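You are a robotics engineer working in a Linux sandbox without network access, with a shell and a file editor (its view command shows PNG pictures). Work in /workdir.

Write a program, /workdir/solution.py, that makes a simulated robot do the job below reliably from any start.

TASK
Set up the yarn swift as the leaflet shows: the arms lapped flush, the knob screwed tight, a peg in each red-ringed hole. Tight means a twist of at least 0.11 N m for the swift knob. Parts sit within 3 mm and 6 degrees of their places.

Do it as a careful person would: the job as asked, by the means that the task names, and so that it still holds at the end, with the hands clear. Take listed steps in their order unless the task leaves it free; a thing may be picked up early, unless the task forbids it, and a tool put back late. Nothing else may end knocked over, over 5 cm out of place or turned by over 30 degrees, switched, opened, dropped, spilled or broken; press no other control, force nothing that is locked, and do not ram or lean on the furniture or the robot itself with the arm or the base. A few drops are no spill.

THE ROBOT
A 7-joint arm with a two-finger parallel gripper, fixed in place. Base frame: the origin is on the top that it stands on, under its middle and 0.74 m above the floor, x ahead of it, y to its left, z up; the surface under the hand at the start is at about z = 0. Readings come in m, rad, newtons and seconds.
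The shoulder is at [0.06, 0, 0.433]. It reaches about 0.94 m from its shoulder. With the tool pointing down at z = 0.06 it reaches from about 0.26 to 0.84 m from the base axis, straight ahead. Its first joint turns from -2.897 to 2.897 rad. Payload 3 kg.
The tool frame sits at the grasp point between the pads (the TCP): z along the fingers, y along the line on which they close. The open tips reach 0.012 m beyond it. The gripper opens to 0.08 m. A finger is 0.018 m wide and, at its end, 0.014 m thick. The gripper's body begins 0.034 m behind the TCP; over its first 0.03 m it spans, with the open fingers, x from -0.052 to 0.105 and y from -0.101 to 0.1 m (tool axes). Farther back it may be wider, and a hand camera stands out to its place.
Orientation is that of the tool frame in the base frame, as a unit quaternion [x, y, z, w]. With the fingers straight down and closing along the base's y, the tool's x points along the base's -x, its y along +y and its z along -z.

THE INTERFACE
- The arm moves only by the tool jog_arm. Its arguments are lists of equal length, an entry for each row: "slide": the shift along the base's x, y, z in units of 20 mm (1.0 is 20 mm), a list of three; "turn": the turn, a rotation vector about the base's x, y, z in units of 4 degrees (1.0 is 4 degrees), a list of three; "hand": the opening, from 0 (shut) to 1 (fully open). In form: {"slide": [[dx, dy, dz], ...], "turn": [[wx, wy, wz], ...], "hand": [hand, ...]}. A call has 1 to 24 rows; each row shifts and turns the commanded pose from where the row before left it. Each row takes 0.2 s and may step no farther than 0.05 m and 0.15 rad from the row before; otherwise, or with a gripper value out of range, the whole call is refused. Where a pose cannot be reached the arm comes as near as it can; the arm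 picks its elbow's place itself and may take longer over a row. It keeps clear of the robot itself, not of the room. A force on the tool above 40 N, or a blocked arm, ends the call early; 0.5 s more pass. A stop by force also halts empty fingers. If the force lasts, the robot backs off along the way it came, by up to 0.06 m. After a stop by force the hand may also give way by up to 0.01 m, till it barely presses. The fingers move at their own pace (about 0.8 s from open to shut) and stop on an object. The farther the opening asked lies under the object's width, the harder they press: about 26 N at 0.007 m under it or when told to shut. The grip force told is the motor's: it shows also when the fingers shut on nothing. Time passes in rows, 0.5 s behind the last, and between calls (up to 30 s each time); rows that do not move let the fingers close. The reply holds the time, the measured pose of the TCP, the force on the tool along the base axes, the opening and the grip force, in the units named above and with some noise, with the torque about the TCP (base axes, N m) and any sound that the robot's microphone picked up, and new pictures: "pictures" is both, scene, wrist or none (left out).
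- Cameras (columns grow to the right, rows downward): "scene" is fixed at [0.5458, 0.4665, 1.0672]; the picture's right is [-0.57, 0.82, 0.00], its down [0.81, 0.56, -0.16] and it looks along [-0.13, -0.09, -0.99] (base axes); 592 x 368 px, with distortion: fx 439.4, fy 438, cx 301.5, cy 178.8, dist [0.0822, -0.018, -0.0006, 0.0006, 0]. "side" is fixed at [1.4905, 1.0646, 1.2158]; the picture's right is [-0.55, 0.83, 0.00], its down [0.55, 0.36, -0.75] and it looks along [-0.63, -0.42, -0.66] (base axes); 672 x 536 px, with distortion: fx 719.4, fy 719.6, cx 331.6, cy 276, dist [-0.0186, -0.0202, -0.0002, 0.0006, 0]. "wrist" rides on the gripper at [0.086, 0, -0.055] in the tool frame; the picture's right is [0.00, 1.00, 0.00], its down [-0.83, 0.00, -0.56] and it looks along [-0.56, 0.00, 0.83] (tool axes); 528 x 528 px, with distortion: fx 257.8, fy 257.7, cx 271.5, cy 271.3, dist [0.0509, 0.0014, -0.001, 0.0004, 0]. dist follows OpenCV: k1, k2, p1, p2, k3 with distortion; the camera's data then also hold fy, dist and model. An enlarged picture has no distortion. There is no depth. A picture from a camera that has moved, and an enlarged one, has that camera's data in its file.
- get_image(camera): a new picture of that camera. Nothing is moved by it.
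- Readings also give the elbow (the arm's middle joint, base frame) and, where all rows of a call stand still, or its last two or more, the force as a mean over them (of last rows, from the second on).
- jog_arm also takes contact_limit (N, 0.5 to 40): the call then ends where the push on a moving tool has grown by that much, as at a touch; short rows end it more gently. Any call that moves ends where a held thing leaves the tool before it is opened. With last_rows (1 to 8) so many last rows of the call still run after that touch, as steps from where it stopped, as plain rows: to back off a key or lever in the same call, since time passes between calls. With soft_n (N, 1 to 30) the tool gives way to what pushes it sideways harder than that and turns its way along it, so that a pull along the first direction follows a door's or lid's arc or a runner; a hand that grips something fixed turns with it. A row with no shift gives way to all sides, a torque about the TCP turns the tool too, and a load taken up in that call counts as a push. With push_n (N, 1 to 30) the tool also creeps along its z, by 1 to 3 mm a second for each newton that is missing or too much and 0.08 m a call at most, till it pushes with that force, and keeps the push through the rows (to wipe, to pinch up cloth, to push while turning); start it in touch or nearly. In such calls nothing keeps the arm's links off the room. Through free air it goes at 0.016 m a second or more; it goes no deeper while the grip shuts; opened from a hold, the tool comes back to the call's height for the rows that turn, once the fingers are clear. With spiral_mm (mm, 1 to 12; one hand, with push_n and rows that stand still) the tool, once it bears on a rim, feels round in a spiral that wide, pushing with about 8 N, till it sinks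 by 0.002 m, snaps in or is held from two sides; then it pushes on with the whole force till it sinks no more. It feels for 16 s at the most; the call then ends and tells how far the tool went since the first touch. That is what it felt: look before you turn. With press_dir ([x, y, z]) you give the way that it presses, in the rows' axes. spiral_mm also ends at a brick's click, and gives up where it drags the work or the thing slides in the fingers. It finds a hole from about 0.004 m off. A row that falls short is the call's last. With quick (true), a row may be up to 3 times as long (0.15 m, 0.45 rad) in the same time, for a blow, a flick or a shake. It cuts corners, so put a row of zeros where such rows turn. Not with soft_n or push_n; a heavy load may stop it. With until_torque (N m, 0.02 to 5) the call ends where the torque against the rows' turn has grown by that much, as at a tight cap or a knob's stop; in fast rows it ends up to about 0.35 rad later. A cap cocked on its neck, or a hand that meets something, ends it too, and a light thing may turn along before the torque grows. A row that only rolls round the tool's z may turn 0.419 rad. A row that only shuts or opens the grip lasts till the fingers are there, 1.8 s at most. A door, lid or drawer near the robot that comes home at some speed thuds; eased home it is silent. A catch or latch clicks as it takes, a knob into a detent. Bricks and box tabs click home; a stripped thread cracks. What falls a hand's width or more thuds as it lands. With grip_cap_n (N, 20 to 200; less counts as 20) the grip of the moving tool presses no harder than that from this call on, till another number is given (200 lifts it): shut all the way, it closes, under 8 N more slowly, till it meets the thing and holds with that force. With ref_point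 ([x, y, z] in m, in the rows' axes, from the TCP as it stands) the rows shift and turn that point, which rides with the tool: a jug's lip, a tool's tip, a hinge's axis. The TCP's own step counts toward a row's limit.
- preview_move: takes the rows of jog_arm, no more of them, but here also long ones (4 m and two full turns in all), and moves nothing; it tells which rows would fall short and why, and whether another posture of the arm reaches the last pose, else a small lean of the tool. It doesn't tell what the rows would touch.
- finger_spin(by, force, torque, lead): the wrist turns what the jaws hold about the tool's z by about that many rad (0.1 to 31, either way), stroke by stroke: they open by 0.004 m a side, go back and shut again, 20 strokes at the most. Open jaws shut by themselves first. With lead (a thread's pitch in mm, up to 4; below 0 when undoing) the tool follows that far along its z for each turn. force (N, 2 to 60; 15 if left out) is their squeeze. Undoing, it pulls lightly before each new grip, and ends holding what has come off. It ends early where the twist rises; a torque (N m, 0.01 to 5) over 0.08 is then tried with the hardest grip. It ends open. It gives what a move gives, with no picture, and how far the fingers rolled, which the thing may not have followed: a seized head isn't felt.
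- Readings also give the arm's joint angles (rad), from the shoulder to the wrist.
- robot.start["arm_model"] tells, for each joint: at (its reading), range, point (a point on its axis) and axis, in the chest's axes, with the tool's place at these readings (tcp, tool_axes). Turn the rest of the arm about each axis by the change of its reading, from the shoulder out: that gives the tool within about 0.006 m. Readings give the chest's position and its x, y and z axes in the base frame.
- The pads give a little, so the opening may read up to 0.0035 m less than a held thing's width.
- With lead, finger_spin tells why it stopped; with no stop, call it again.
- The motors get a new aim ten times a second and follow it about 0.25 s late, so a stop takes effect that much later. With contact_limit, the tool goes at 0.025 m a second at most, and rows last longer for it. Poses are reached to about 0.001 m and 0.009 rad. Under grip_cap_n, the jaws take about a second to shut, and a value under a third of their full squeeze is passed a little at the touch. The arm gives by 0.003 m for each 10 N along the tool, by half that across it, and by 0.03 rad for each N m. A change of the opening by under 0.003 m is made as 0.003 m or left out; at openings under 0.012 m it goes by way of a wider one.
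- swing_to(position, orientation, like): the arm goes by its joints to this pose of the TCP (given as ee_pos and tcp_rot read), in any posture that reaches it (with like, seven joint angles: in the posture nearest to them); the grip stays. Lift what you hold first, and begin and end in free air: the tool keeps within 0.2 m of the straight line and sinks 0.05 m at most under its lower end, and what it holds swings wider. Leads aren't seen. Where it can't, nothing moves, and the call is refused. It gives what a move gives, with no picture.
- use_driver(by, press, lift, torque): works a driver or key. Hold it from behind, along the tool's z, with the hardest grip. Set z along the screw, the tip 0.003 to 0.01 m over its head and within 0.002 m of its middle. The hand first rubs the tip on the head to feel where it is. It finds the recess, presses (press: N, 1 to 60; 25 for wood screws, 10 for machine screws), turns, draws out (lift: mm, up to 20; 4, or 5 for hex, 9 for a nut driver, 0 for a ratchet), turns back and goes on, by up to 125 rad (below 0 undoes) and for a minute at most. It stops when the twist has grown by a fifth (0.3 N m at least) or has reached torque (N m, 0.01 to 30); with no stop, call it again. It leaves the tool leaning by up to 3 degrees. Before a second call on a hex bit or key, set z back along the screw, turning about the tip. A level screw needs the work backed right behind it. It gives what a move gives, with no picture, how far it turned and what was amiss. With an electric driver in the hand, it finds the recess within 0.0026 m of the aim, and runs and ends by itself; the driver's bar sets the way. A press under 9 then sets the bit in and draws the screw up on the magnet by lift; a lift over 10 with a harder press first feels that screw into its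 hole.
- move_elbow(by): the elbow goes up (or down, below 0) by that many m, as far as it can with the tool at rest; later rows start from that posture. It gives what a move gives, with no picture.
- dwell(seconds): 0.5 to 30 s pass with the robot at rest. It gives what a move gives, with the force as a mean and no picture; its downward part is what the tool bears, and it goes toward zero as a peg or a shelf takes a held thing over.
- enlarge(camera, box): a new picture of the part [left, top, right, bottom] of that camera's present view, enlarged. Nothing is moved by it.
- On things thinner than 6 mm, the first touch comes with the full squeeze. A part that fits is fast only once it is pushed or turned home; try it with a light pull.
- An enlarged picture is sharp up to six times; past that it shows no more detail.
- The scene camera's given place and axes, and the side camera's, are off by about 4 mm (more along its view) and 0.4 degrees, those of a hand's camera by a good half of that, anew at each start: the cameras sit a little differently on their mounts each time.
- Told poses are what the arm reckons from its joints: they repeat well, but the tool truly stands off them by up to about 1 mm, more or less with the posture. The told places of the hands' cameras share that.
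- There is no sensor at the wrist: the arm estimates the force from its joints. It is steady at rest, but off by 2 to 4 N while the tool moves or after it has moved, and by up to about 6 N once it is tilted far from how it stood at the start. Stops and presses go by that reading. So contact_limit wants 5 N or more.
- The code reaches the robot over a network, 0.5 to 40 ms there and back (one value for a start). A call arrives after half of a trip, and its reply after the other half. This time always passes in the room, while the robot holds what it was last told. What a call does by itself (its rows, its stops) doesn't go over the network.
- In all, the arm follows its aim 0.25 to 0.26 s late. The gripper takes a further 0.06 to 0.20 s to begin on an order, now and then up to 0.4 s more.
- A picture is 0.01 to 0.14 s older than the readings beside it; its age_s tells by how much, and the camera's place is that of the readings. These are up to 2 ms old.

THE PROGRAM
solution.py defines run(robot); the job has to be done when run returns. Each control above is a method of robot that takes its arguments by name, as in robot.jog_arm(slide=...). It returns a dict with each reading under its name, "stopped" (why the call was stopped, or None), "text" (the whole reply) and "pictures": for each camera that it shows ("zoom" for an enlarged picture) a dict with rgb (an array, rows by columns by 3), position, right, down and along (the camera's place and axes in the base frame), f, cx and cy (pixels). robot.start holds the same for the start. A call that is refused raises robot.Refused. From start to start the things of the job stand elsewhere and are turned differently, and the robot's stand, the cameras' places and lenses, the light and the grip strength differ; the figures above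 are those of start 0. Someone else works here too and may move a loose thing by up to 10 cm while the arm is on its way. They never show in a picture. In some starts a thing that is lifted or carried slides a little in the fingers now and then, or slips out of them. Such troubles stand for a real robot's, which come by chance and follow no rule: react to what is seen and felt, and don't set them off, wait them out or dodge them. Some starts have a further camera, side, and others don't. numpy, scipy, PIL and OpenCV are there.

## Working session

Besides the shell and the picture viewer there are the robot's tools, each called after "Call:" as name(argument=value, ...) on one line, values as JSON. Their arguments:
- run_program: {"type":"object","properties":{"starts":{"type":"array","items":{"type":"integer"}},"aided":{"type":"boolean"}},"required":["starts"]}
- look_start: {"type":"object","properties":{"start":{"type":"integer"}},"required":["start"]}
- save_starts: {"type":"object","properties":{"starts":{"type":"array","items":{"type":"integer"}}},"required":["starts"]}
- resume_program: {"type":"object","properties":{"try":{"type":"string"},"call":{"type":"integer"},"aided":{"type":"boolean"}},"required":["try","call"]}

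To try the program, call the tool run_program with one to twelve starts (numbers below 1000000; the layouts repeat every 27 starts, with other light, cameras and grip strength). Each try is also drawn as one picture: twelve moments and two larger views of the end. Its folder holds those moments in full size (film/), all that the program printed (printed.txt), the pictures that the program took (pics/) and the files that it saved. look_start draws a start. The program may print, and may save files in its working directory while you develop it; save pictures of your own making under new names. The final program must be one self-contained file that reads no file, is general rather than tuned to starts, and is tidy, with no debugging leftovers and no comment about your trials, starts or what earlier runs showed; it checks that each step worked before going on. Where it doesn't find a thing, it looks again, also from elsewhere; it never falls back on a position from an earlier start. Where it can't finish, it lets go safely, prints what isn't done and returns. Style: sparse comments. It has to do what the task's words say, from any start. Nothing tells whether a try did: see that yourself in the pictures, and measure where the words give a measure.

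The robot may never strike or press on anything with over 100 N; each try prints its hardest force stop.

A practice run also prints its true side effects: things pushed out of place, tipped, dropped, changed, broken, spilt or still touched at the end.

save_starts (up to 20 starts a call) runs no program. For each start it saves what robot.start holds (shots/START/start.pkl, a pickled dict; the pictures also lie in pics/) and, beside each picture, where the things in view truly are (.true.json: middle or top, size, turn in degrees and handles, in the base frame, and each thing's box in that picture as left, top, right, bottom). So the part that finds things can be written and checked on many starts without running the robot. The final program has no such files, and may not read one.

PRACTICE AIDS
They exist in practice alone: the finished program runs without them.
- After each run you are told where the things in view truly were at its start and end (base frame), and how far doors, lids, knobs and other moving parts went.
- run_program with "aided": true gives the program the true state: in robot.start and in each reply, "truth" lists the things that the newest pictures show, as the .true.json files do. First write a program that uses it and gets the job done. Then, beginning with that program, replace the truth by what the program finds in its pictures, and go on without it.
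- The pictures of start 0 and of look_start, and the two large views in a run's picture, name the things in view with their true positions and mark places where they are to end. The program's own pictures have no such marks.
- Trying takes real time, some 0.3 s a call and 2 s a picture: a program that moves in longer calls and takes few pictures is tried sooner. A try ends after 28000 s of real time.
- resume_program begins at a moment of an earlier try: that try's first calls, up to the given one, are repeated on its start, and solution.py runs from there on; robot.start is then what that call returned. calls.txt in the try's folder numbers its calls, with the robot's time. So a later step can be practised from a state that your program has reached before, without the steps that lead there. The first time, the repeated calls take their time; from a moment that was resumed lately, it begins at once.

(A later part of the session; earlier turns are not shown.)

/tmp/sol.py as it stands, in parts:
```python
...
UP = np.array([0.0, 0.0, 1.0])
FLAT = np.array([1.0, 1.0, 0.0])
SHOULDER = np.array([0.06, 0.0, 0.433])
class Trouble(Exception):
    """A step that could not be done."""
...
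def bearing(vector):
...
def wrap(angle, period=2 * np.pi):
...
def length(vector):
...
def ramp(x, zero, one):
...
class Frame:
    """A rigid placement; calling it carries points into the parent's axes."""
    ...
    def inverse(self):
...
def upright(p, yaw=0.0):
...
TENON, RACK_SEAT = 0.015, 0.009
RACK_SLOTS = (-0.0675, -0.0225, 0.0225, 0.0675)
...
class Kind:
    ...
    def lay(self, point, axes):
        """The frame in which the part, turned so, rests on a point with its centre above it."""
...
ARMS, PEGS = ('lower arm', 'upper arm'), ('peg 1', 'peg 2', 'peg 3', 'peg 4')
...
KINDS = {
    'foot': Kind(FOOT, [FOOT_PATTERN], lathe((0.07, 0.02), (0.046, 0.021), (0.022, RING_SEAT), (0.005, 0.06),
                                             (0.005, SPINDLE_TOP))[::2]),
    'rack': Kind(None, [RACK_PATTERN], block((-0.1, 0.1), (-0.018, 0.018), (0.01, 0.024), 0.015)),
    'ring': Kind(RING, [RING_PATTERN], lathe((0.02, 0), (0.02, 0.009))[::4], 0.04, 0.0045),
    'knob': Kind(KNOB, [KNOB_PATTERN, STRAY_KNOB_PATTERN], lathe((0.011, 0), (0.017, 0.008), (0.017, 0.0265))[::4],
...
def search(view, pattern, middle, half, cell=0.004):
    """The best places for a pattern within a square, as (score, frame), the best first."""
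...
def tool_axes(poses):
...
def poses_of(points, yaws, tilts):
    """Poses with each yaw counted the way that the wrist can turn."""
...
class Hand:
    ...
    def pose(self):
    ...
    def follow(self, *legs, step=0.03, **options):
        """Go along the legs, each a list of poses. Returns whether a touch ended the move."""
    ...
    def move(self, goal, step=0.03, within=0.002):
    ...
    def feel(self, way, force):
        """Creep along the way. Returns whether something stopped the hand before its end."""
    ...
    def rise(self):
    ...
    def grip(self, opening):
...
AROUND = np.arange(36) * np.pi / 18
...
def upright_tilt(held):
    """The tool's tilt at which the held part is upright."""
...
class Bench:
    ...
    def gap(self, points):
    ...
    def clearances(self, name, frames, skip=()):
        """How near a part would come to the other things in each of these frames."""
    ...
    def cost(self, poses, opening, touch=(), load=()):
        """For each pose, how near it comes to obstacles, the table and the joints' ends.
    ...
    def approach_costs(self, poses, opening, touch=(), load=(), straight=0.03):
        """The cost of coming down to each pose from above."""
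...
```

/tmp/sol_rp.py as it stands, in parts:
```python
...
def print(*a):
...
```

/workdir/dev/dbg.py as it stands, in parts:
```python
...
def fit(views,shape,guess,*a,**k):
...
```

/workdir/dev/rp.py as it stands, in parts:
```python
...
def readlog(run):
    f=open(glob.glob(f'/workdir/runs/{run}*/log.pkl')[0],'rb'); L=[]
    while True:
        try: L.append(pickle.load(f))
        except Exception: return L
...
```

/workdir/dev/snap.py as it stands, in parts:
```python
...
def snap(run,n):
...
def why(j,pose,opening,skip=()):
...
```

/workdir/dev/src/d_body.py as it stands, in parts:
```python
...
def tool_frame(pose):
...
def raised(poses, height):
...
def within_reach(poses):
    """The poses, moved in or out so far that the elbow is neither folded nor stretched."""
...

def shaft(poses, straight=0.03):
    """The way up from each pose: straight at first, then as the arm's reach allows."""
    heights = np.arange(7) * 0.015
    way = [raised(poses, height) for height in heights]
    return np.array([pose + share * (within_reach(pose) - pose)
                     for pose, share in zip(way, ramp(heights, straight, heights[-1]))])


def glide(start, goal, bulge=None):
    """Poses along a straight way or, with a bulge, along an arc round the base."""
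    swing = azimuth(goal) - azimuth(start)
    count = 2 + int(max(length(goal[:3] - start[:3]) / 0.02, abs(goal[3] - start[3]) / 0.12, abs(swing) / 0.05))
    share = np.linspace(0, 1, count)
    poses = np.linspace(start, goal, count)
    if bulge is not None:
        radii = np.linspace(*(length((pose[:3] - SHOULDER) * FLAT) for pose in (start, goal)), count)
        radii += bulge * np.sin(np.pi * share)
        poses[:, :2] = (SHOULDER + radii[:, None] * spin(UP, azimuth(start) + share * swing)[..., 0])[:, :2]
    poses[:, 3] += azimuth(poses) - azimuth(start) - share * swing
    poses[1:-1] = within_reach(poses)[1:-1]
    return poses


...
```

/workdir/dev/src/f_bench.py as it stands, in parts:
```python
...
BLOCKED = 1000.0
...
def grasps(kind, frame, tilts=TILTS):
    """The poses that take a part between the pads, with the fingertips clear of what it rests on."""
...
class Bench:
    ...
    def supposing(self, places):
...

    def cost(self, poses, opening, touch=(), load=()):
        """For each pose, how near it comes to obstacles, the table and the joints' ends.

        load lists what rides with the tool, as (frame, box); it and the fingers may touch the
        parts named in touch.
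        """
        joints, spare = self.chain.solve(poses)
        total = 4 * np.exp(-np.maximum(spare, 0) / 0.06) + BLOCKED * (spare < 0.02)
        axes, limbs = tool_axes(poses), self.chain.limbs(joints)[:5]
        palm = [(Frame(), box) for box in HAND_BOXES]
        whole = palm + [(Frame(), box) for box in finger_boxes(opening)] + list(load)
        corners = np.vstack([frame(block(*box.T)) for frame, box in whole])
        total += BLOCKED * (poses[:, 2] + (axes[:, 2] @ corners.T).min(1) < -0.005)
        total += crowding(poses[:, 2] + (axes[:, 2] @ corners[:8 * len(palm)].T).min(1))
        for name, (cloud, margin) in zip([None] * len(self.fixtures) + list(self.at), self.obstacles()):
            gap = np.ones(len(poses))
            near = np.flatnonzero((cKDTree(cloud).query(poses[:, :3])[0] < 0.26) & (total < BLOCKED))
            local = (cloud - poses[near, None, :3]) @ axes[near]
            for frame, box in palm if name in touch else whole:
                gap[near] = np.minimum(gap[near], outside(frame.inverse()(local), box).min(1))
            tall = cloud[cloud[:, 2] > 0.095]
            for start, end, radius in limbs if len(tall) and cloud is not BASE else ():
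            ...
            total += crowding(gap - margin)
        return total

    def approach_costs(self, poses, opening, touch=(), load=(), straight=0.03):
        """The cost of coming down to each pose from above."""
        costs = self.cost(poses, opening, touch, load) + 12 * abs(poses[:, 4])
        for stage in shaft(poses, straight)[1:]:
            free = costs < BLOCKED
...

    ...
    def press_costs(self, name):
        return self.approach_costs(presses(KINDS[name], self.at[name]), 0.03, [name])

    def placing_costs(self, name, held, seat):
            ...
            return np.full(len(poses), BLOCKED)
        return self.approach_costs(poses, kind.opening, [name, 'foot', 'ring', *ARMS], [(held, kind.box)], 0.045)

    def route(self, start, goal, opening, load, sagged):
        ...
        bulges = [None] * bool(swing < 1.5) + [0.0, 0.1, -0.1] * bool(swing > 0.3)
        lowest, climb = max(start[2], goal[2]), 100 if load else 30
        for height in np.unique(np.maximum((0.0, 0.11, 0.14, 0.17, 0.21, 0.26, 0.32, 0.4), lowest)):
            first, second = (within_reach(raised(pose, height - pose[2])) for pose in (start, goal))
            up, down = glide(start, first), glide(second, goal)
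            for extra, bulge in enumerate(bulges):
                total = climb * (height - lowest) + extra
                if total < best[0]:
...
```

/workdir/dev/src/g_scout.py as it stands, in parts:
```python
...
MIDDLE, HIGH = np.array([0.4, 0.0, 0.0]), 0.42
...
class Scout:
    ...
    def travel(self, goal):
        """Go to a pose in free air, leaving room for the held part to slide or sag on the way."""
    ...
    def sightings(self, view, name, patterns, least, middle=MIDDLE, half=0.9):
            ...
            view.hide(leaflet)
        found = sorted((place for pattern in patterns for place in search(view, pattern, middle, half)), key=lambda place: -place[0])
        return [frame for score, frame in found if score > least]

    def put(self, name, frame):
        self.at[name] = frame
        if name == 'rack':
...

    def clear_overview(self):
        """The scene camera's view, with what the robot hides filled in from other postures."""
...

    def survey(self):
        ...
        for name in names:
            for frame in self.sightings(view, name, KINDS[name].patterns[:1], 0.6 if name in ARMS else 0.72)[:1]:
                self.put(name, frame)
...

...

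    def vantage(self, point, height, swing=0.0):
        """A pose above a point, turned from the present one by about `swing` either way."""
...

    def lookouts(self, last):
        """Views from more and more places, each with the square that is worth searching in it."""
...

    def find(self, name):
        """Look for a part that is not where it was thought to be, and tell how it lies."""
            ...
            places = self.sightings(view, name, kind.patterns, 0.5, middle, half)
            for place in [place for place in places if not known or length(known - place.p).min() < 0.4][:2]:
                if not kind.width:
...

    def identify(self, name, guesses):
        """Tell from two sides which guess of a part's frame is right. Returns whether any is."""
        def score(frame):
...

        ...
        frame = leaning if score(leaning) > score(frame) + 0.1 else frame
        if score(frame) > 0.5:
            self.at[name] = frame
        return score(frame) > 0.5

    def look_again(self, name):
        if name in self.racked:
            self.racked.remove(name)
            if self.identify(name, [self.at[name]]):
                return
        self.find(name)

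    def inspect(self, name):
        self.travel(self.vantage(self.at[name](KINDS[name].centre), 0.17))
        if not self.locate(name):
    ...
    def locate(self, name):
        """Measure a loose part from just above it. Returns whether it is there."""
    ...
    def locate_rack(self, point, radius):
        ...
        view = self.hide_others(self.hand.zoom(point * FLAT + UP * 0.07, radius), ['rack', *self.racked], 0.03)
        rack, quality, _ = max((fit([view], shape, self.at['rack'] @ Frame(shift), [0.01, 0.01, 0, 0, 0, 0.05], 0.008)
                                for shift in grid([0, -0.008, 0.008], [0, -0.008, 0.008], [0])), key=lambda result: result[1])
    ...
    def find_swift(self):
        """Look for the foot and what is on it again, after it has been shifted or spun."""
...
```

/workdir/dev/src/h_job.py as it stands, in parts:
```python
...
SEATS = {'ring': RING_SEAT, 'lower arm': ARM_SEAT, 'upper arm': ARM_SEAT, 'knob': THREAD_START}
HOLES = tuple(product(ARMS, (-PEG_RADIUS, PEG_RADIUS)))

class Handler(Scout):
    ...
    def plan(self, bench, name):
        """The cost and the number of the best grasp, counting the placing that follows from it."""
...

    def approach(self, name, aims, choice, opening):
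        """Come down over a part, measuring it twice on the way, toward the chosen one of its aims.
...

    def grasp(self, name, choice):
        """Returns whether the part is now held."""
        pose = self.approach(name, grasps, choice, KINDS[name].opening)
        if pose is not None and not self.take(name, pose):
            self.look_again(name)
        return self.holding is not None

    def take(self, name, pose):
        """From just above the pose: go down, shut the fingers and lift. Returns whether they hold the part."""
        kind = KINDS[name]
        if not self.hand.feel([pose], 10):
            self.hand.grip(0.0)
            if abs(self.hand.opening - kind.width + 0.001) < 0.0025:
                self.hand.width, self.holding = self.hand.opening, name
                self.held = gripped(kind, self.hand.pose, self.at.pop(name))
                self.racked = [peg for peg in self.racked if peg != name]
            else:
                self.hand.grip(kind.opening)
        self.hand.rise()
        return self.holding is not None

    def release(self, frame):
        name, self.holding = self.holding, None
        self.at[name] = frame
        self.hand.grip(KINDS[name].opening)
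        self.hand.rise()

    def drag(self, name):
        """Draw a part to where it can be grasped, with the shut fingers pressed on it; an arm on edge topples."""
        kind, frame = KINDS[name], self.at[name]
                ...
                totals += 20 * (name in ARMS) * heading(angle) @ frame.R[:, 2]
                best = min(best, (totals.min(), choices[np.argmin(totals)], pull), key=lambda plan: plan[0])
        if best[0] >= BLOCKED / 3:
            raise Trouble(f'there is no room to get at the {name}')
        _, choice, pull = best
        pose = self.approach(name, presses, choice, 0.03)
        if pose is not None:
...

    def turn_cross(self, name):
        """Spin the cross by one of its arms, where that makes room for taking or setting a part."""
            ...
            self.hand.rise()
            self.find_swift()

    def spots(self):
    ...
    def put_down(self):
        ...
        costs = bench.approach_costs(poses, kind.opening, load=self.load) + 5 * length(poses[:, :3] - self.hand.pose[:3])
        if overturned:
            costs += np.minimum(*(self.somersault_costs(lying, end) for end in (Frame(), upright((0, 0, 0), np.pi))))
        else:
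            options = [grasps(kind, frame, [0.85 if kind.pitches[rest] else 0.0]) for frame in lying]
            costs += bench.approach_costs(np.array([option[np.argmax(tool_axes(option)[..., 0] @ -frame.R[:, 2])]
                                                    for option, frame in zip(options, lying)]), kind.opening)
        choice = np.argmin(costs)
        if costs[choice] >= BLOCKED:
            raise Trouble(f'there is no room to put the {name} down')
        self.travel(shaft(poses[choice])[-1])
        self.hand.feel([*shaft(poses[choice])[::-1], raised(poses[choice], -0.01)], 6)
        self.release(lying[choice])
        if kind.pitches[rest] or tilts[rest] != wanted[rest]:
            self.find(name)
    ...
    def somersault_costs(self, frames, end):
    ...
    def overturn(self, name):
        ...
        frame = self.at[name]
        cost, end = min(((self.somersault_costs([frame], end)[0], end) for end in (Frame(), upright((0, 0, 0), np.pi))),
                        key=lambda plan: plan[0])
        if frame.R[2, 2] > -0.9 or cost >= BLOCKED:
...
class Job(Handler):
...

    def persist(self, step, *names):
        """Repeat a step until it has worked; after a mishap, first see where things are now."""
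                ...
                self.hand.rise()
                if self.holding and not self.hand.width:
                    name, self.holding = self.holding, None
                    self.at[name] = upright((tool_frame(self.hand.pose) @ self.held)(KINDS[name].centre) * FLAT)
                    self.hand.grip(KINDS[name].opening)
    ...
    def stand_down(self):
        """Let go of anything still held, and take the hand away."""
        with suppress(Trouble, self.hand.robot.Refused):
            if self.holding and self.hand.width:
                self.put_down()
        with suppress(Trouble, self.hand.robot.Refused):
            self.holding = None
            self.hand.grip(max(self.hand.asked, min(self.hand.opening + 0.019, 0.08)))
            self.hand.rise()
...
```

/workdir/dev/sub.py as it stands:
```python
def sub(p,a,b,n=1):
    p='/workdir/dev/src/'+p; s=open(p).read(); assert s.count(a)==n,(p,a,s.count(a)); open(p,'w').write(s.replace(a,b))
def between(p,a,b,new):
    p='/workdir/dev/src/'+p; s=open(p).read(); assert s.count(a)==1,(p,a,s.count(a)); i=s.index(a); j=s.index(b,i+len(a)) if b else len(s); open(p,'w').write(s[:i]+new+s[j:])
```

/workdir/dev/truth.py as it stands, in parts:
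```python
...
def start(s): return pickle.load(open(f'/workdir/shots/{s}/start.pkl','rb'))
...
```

View /workdir/view/r.png

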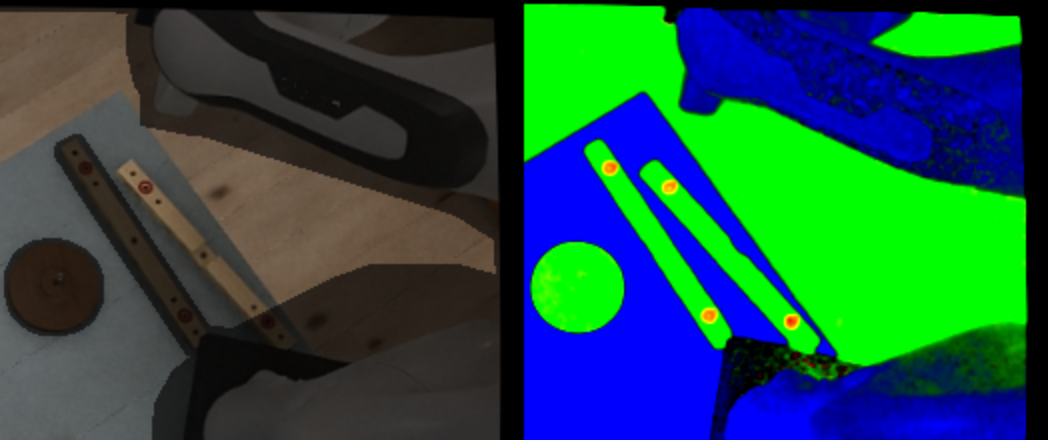

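```bash
cd /workdir/dev; cat > q.py <<'EOF'
from snap import *
import sys,time
j=snap('022_start1',229)
print({k:(f.p,round(bearing(f.R[:,0]),2)) for k,f in j.at.items()}); print(j.hand.pose, j.held.p, upright_tilt(j.held))
self=j
name, kind = self.holding, KINDS[self.holding]
wanted = wrap(upright_tilt(self.held) - kind.pitches)
tilts = np.clip(wanted, -0.5, 0.85)
rest = np.argmin(np.maximum(abs(wanted - tilts), 0.4)); print(wanted,tilts,rest)
bench=j.bench
spots = self.spots()
spots = spots[np.argsort(abs(length((spots - SHOULDER) * FLAT) - 0.55) + length(spots - self.hand.pose[:3]) / 2)]
places = list(product(spots[bench.gap(spots) > 0.04], AROUND[::1 if name in ARMS else 4])); print(len(spots),len(places))
def frames(tilt):
    return [kind.lay(spot, tool_axes([0, 0, 0, yaw, tilt]) @ self.held.R) for spot, yaw in places]
lying = frames(wanted[rest])
inside = [self.room.find_simplex(frame(kind.box * [0.9, 0, 1])[:, :2]).min() >= 0 for frame in lying]
places = [place for place, good in zip(places, inside & (bench.clearances(name, lying) > 0.015)) if good][:400]; print(len(places))
lying = frames(wanted[rest])
poses = poses_of([(frame @ self.held.inverse()).p for frame in frames(tilts[rest])], np.array([yaw for _, yaw in places]), tilts[rest])
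c=bench.approach_costs(poses, kind.opening, load=self.load); print(np.sort(c)[:5]); k=np.argmin(c); print(poses[k],why(j,poses[k],kind.opening))
EOF
python3 q.py
```

```text
{'foot': (array([0.4431, 0.3835, 0.    ]), np.float64(0.02)), 'rack': (array([0.14  , 0.2996, 0.    ]), np.float64(-0.0)), 'peg 1': (array([0.0725, 0.2999, 0.009 ]), np.float64(-0.0)), 'peg 2': (array([0.1175, 0.2997, 0.009 ]), np.float64(-0.0)), 'peg 3': (array([0.1625, 0.2995, 0.009 ]), np.float64(-0.0)), 'peg 4': (array([0.2075, 0.2993, 0.009 ]), np.float64(-0.0)), 'knob': (array([0.2615, 0.3895, 0.    ]), np.float64(0.0)), 'ring': (array([0.4431, 0.3835, 0.04  ]), np.float64(0.0)), 'lower arm': (array([0.4431, 0.3835, 0.049 ]), np.float64(0.92)), 'upper arm': (array([0.8153, 0.2619, 0.    ]), np.float64(1.64))}
[0.821  0.2641 0.0619 3.4855 0.202 ] [0.0327 0.     0.0139] 0.006655418426597957Traceback (most recent call last):
  File "/workdir/dev/q.py", line 6, in <module>
    name, kind = self.holding, KINDS[self.holding]
                               ~~~~~^^^^^^^^^^^^^^
KeyError: None
```

```bash
cd /workdir/dev; sed -i "s#glob.glob(f'/workdir/runs/{run}\*/#glob.glob(f'/workdir/runs/{run}/#g" rp.py; rm /tmp/snap_022_start1_*; python3 q.py
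```

```text
{'foot': (array([0.5624, 0.0695, 0.    ]), np.float64(0.04)), 'rack': (array([0.6782, 0.2551, 0.    ]), np.float64(0.79)), 'peg 1': (array([0.6306, 0.2073, 0.009 ]), np.float64(0.79)), 'peg 2': (array([0.6623, 0.2391, 0.009 ]), np.float64(0.79)), 'peg 3': (array([0.6941, 0.271 , 0.009 ]), np.float64(0.79)), 'peg 4': (array([0.7259, 0.3029, 0.009 ]), np.float64(0.79)), 'ring': (array([0.5624, 0.0695, 0.04  ]), np.float64(0.0)), 'lower arm': (array([0.5622, 0.07  , 0.0489]), np.float64(0.13)), 'upper arm': (array([0.5623, 0.0695, 0.0492]), np.float64(1.7))}
[0.7773 0.1631 0.1094 2.0934 0.4971] [ 0.0058  0.     -0.0069] -2.648109463940978
[-2.6481  2.0643 -1.0773  0.4935] [-0.5     0.85   -0.5     0.4935] 3
326 2070
400
[6.0007 6.0134 6.0703 6.1472 6.2264]
[ 0.4991 -0.1766  0.0177 -2.0944  0.4935] spare 0.87
```

```bash
cd /workdir/dev; for s in 8 3 10; do grep -B3 -A3 "left the tool" ../runs/022_start$s/log.txt | cut -c1-190; done; grep -A12 "inspect..upper arm" ../runs/022_start10/log.txt | cut -c1-220 | head -16
```

```text
  locate['ring'] #58 -> True [ 222.8 -241.3    0. ] y4.7 t[0. 0.] truth [0.222, -0.241, 0.005] y48.0 t0 q[0.94] pose [ 0.2284 -0.2487  0.1036 -1.5736 -0.0014] q3 0.0
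  locate['ring'] #61 -> True [ 222.6 -241.3    0. ] y2.2 t[0. 0.] truth [0.222, -0.241, 0.005] y48.0 t0 q[0.99] pose [ 0.2225 -0.2416  0.0439 -1.5623  0.0056] q3 0.01
 > insert[] #66 t88.2
   #67 t89.6 jog_arm [0.2375, -0.264, 0.1396] F [-1.0, 2.3, 0.0] op 0.023 stopped in row 4: the held thing left the tool; the commanded pose is now the measured one []  
Trying again: a part slipped out of the fingers
> find['ring'] #70 t94.2
 identify['ring'] #83 -> True [ 253.2 -266.     0. ] y-10.7 t[0. 0.] up [0. 0. 1.] truth [0.253, -0.266, 0.005] y45.0 t0 q0.8
  plan lower arm 1.9 [ 0.3335 -0.1629  0.0143  2.5918  0.    ] cpu 0.8
  locate['lower arm'] #90 -> True [ 359.8 -182.9    0. ] y149.5 t[0. 0.] truth [0.36, -0.183, 0.009] y-31.0 t0 q[0.99, 0.95, 0.48] pose [ 0.3341 -0.1629  0.1033  2.5905 -0.0019] q3 -0.002
  locate['lower arm'] #94 -> True [ 359.8 -182.8    0. ] y149.5 t[0. 0.] truth [0.36, -0.183, 0.009] y-31.0 t0 q[1.0, 0.98, 0.98] pose [ 0.3317 -0.1663  0.0445  2.6051  0.0058] q3 -0.01
   #99 t147.1 jog_arm [0.3316, -0.1651, 0.0705] F [0.2, -2.2, 0.1] op 0.0 stopped in row 5: the held thing left the tool; the commanded pose is now the measured one []  
Trying again: a part slipped out of the fingers
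> find['lower arm'] #102 t151.7
 identify['lower arm'] #116 -> True [ 361.2 -183.1    0. ] y149.4 t[0. 0.] up [0. 0. 1.] truth [0.361, -0.183, 0.009] y-31.0 t0 q0.96
--
  plan lower arm 1.6 [ 0.3896 -0.2     0.0143 -0.5349  0.    ] cpu 0.8
  locate['lower arm'] #131 -> True [ 361.4 -183.2    0. ] y149.4 t[0. 0.] truth [0.361, -0.183, 0.009] y-31.0 t0 q[0.98, 0.99, 0.51] pose [ 0.3903 -0.1988  0.1044 -0.5365  0.0023] q3 -0.016
  locate['lower arm'] #135 -> True [ 361.7 -183.3    0. ] y149.4 t[0. 0.] truth [0.361, -0.183, 0.009] y-31.0 t0 q[1.0, 0.98, 0.98] pose [ 0.3902 -0.2007  0.0447 -0.5264  0.0005] q3 0.002
   #140 t201.8 jog_arm [0.3895, -0.2008, 0.0744] F [0.5, -0.8, -0.1] op 0.0 stopped in row 5: the held thing left the tool; the commanded pose is now the measured one []  
Trying again: a part slipped out of the fingers
> find['lower arm'] #143 t206.4
 identify['lower arm'] #156 -> True [ 361.7 -184.7    0. ] y149.3 t[0. 0.] up [0. 0. 1.] truth [0.362, -0.185, 0.009] y-31.0 t0 q0.98
  locate['upper arm'] #122 -> True [361.4 -57.7   0. ] y5.2 t[0. 0.] q[0.96, 0.99, 0.73] pose [ 0.3976 -0.0587  0.1043  0.106   0.0078] q3 0.003
  locate['upper arm'] #126 -> True [361.8 -57.6   0. ] y5.3 t[0. 0.] q[0.97, 0.99, 0.99] pose [ 0.3946 -0.0545  0.0454  0.09   -0.0058] q3 -0.003
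 > insert[] #131 t182.9
   #132 t184.4 jog_arm [0.394, -0.0548, 0.1699] F [0.7, -0.4, -0.1] op 0.0 stopped in row 4: the held thing left the tool; the commanded pose is now the measured one []  
Trying again: a part slipped out of the fingers
> find['upper arm'] #135 t189.0
 identify['upper arm'] #148 -> True [375.9 -51.4  15. ] y5.6 t[-5.6 57. ] up [-0.0971  0.9953  0.    ] truth [0.369, -0.049, 0.009] y-174.0 t180 q0.5
  > inspect['upper arm'] #156 t215.9
   locate['upper arm'] #163 -> False [375.9 -51.4  15. ] y5.6 t[-5.6 57. ] truth [0.369, -0.049, 0.009] y-174.0 t180 q[0.26] pose [ 0.3835 -0.0428  0.1696 -1.0472  0.0017] q3 0.002
   > look_again['upper arm'] #163 t227.3
    > find['upper arm'] #163 t227.3
     identify['upper arm'] #176 -> True [367.9 -48.7   0. ] y5.5 t[0. 0.] up [0. 0. 1.] truth [0.369, -0.049, 0.009] y-174.0 t180 q0.86
  > turn_cross['upper arm'] #176 t243.8
   plan upper arm 3.4 [ 0.4008 -0.0455  0.0143  0.096   0.    ] cpu 0.8
  plan upper arm 3.4 [ 0.4008 -0.0455  0.0143  0.096   0.    ] cpu 0.8
  locate['upper arm'] #183 -> True [368.8 -48.4   0. ] y5.5 t[0. 0.] truth [0.369, -0.049, 0.009] y-174.0 t180 q[0.93, 0.98, 0.98] pose [ 0.4011 -0.0457  0.1044  0.096  -0.0001] q3 0.009
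  locate['upper arm'] #187 -> True [368.6 -48.4   0. ] y5.5 t[0. 0.] truth [0.369, -0.049, 0.009] y-174.0 t180 q[0.99, 1.0, 0.69] pose [ 0.4014 -0.0448  0.0445  0.096  -0.0017] q3 -0.002
 > insert[] #192 t269.3
  measure_held[] #200 -> True [32.   0.1 18.1] up [ 3.5 -0. ] q[0.72, 0.98] pose [ 0.4122  0.2739  0.1297 -0.5258  0.0019] q3 0.017
  measure_held[] #204 -> True [32.   0.1 18.2] up [ 3.3 -0.1] q[0.98] pose [ 0.4116  0.274   0.1123 -0.5239  0.0582] q3 0.098
```

```bash
cd /workdir/dev; cat > p.py <<'EOF'
from sub import *
between('d_body.py','def shaft(','def glide(','''def shaft(poses):
    """The way up from each pose: straight till the fingers are clear, then as the arm's reach allows."""
    straight = np.clip(poses[..., 2:3], 0.03, 0.045)
    way = {height: raised(poses, height) for height in np.arange(7) * 0.015}
    return np.array([pose + ramp(height, straight, 0.09) * (within_reach(pose) - pose) for height, pose in way.items()])


''')
sub('f_bench.py','touch=(), load=(), straight=0.03):','touch=(), load=()):')
sub('f_bench.py','shaft(poses, straight)','shaft(poses)')
sub('f_bench.py','[(held, kind.box)], 0.045)','[(held, kind.box)])')
between('f_bench.py','        lowest, climb = max','            up, down =','''        for height in (0.0, 0.11, 0.14, 0.17, 0.21, 0.26, 0.32, 0.4):
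            climbs = np.maximum(height - np.array([start[2], goal[2]]), 0)
            first, second = (within_reach(raised(pose, climb)) for pose, climb in zip((start, goal), climbs))
''')
sub('f_bench.py','total = climb * (height - lowest) + extra','total = (100 if load else 30) * climbs.min() + 2 * (height < max(start[2], goal[2]) - 0.03) + extra')
between('g_scout.py','        found = sorted((place for','\n    def put(','''        return [frame for pattern in patterns for score, frame in search(view, pattern, middle, half) if score > least]
''')
sub('g_scout.py','0.6 if name in ARMS else 0.72','0.45 if name in ARMS else 0.72')
sub('g_scout.py','.min() < 0.4][:2]:','.min() < 0.4][:3]:')
sub('g_scout.py','''        if score(frame) > 0.5:
            self.at[name] = frame
        return score(frame) > 0.5''','''        if score(frame) > 0.6:
            self.at[name] = frame
        return score(frame) > 0.6''')
between('g_scout.py','    def look_again(','    def inspect(','''    def look_again(self, name):
        """A peg may stand in its slot; anything else has to be searched for."""
        self.racked = [peg for peg in self.racked if peg != name]
        if name not in PEGS or not self.identify(name, [self.slot(name)]):
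            self.find(name)
        elif self.at[name].R[2, 2] > 0.99:
            self.racked.append(name)

''')
between('g_scout.py','    def put(self','    def clear_overview(','''    def slot(self, peg):
        return self.at['rack'] @ Frame((RACK_SLOTS[PEGS.index(peg)], 0, RACK_SEAT))

    def put(self, name, frame):
        self.at[name] = frame
        if name == 'rack':
            self.at.update({peg: self.slot(peg) for peg in self.racked})

''')
sub('g_scout.py',"""        rack, quality, _ = max((fit([view], shape, self.at['rack'] @ Frame(shift), [0.01, 0.01, 0, 0, 0, 0.05], 0.008)""","""        slack = [0.01, 0.01, 0, 0, 0, 0.05 * (len(self.racked) > 1)]
        rack, quality, _ = max((fit([view], shape, self.at['rack'] @ Frame(shift), slack, 0.008)""")
between('h_job.py','    def approach(self','    def take(self','''    def grasp(self, name, choice):
        """Come down over a part, measuring it twice on the way, and take it by the chosen grasp.

        Returns False where the part turns out to lie otherwise than planned for.
        """
        kind, low = KINDS[name], 3 if name in PEGS else 2
        pose = grasps(kind, self.at[name])[choice]
        self.hand.asked = kind.opening
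        self.travel(shaft(pose)[-1])
        for high in (True, False):
            seen = self.locate(name)
            aim = grasps(kind, self.at[name])[choice]
            if (not seen or length((aim - pose) * [1, 1, 1, 0.1, 0]) > 0.012
                    or self.bench.approach_costs(aim[None], kind.opening, [name])[0] >= BLOCKED):
                break
            pose = aim
            if high and self.hand.feel(shaft(pose)[low:][::-1], 12):
                break
        else:
            self.hand.move(shaft(pose)[low], within=0.001)
            if self.take(name, pose):
                return True
            seen = False
        self.hand.follow(shaft(pose)[-1:])
        if not seen:
            self.look_again(name)
        return False

''')
between('h_job.py','''        _, choice, pull = best
''','    def turn_cross(','''        _, pose, pull = best
        self.hand.asked = 0.0
        self.travel(shaft(pose)[-1])
        if self.hand.feel([*shaft(pose)[::-1], raised(pose, -0.012)], 6) and self.hand.pose[2] < pose[2] + 0.003:
            pressed = raised(self.hand.pose, -0.0012)
            self.hand.follow([pressed], [pressed + np.r_[pull, 0, 0]], step=0.005)
            self.at[name] = Frame(pull) @ frame
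        self.hand.rise()
        self.hand.asked = kind.opening
        self.inspect(name)

''')
sub('h_job.py','choices[np.argmin(totals)], pull)','poses[np.argmin(totals)], pull)')
sub('f_bench.py','self.at[name]), 0.03, [name])','self.at[name]), 0.0, [name])')
between('h_job.py','''        if overturned:
            costs += np.minimum(''','''        self.travel(shaft(poses[choice])[-1])
''','''        if overturned:
            costs += np.minimum(*(self.somersault_costs(lying, end) for end in ENDS))
        best = (BLOCKED, None)
        for _ in range(10):
            k = np.argmin(costs)
            if costs[k] + 20 < best[0]:
                best = min(best, (costs[k] + (0 if overturned else self.plan(bench.supposing({name: lying[k]}), name)[0]), k),
                           key=lambda plan: plan[0])
            costs[length((poses - poses[k]) * [1, 1, 0, 0.05 * (name != 'knob'), 0]) < 0.06] = np.inf
        choice = best[1]
        if choice is None:
            raise Trouble(f'there is no room to put the {name} down')
''')
sub('h_job.py','''for end in (Frame(), upright((0, 0, 0), np.pi))),
                        key=lambda plan: plan[0])''','''for end in ENDS), key=lambda plan: plan[0])''')
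sub('h_job.py','HOLES = tuple(','ENDS = (Frame(), upright((0, 0, 0), np.pi))\nHOLES = tuple(')
between('h_job.py','''                if self.holding and not self.hand.width:
''','''                self.find_swift()
        raise Trouble('a step''','''                if self.holding and not self.hand.width:
                    self.recover()
''')
sub('h_job.py','''    def persist(self''','''    def recover(self):
        """Find the part that has slipped out of the fingers; it may have fallen onto its seat."""
        name, self.holding = self.holding, None
        seat, last = self.seat(name, self.at), (tool_frame(self.hand.pose) @ self.held)(KINDS[name].centre)
        self.at[name] = upright(last * FLAT)
        self.hand.grip(KINDS[name].opening)
        if length((last - seat.p) * FLAT) > 0.03 or not self.identify(name, [seat, Frame(UP * 0.009) @ seat]):
            self.look_again(name)

    def persist(self''')
sub('h_job.py','''        with suppress(Trouble, self.hand.robot.Refused):
            self.holding = None
''','''        with suppress(Trouble, self.hand.robot.Refused):
            if self.holding and self.hand.width:
                self.hand.feel([raised(self.hand.pose, -self.hand.pose[2])], 6)
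        with suppress(Trouble, self.hand.robot.Refused):
            self.holding = None
''')
EOF
python3 p.py; grep -n "def route" -A22 src/f_bench.py; python3 build.py dbg.py
```

```text
151:    def route(self, start, goal, opening, load, sagged):
152-        """The legs of the way to the goal: up, across and down, no higher than needed."""
153-        swing, best = abs(azimuth(goal) - azimuth(start)), (np.inf, None)
154-        bulges = [None] * bool(swing < 1.5) + [0.0, 0.1, -0.1] * bool(swing > 0.3)
155-        for height in (0.0, 0.11, 0.14, 0.17, 0.21, 0.26, 0.32, 0.4):
156-            climbs = np.maximum(height - np.array([start[2], goal[2]]), 0)
157-            first, second = (within_reach(raised(pose, climb)) for pose, climb in zip((start, goal), climbs))
158-            up, down = glide(start, first), glide(second, goal)
159-            for extra, bulge in enumerate(bulges):
160-                total = (100 if load else 30) * climbs.min() + 2 * (height < max(start[2], goal[2]) - 0.03) + extra
161-                if total < best[0]:
162-                    across = glide(first, second, bulge)
163-                    costs = self.cost(across, opening, load=load + sagged)
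164-                    if costs.max() < BLOCKED:
165-                        total += costs.sum() + self.cost(np.vstack([up, down]), opening, load=load).sum()
166-                        best = min(best, (total, (up, across, down)), key=lambda route: route[0])
167-        if best[1] is None:
168-            raise Trouble('there is no free way for the arm')
169-        return best[1]
1637 lines
```

```bash
cd /workdir/dev; cat > p.py <<'EOF'
from sub import *
import re
sub('h_job.py','''        if self.hand.feel([*shaft(pose)[::-1], raised(pose, -0.012)], 6) and self.hand.pose[2] < pose[2] + 0.003:''','''        if not self.hand.feel(shaft(pose)[1:][::-1], 12) and self.hand.feel([raised(pose, -0.012)], 5):''')
between('g_scout.py','    def vantage(','    def lookouts(','''    def hover(self, point, height, swing=0.0):
        """Go above a point, as low as there is room, turning the hand by about `swing` either way."""
        for level in np.arange(height, HIGH + 0.08, 0.07):
            poses = within_reach(poses_of(point * FLAT + UP * level, AROUND[::3], 0.0))
            costs = self.bench.cost(poses, 0.08, load=self.load)
            costs += (0.3 + swing) * abs(abs(poses[:, 3] - self.hand.pose[3]) - swing)
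            if costs.min() < BLOCKED:
                return self.travel(poses[np.argmin(costs)])

''')
for f in ('g_scout.py','h_job.py'):
    p='/workdir/dev/src/'+f; s=open(p).read(); s=re.sub(r'self\.travel\(self\.vantage\((.*)\)\)\n',r'self.hover(\1)\n',s); open(p,'w').write(s)
EOF
python3 p.py; grep -n "vantage\|hover" src/*.py; python3 build.py dbg.py
```

```text
src/g_scout.py:119:    def hover(self, point, height, swing=0.0):
src/g_scout.py:131:            self.hover(last.p, 0.3)
src/g_scout.py:136:            self.hover(point, HIGH)
src/g_scout.py:165:            self.hover(centre, centre[2] + 0.15, swing)
src/g_scout.py:183:        self.hover(self.at[name](KINDS[name].centre), 0.17)
src/g_scout.py:210:            self.hover(self.at['rack'].p, 0.21)
src/g_scout.py:323:            self.hover(self.at['foot'].p, 0.26)
src/h_job.py:416:            self.hover(self.hand.pose[:3], 0.35)
1640 lines
```

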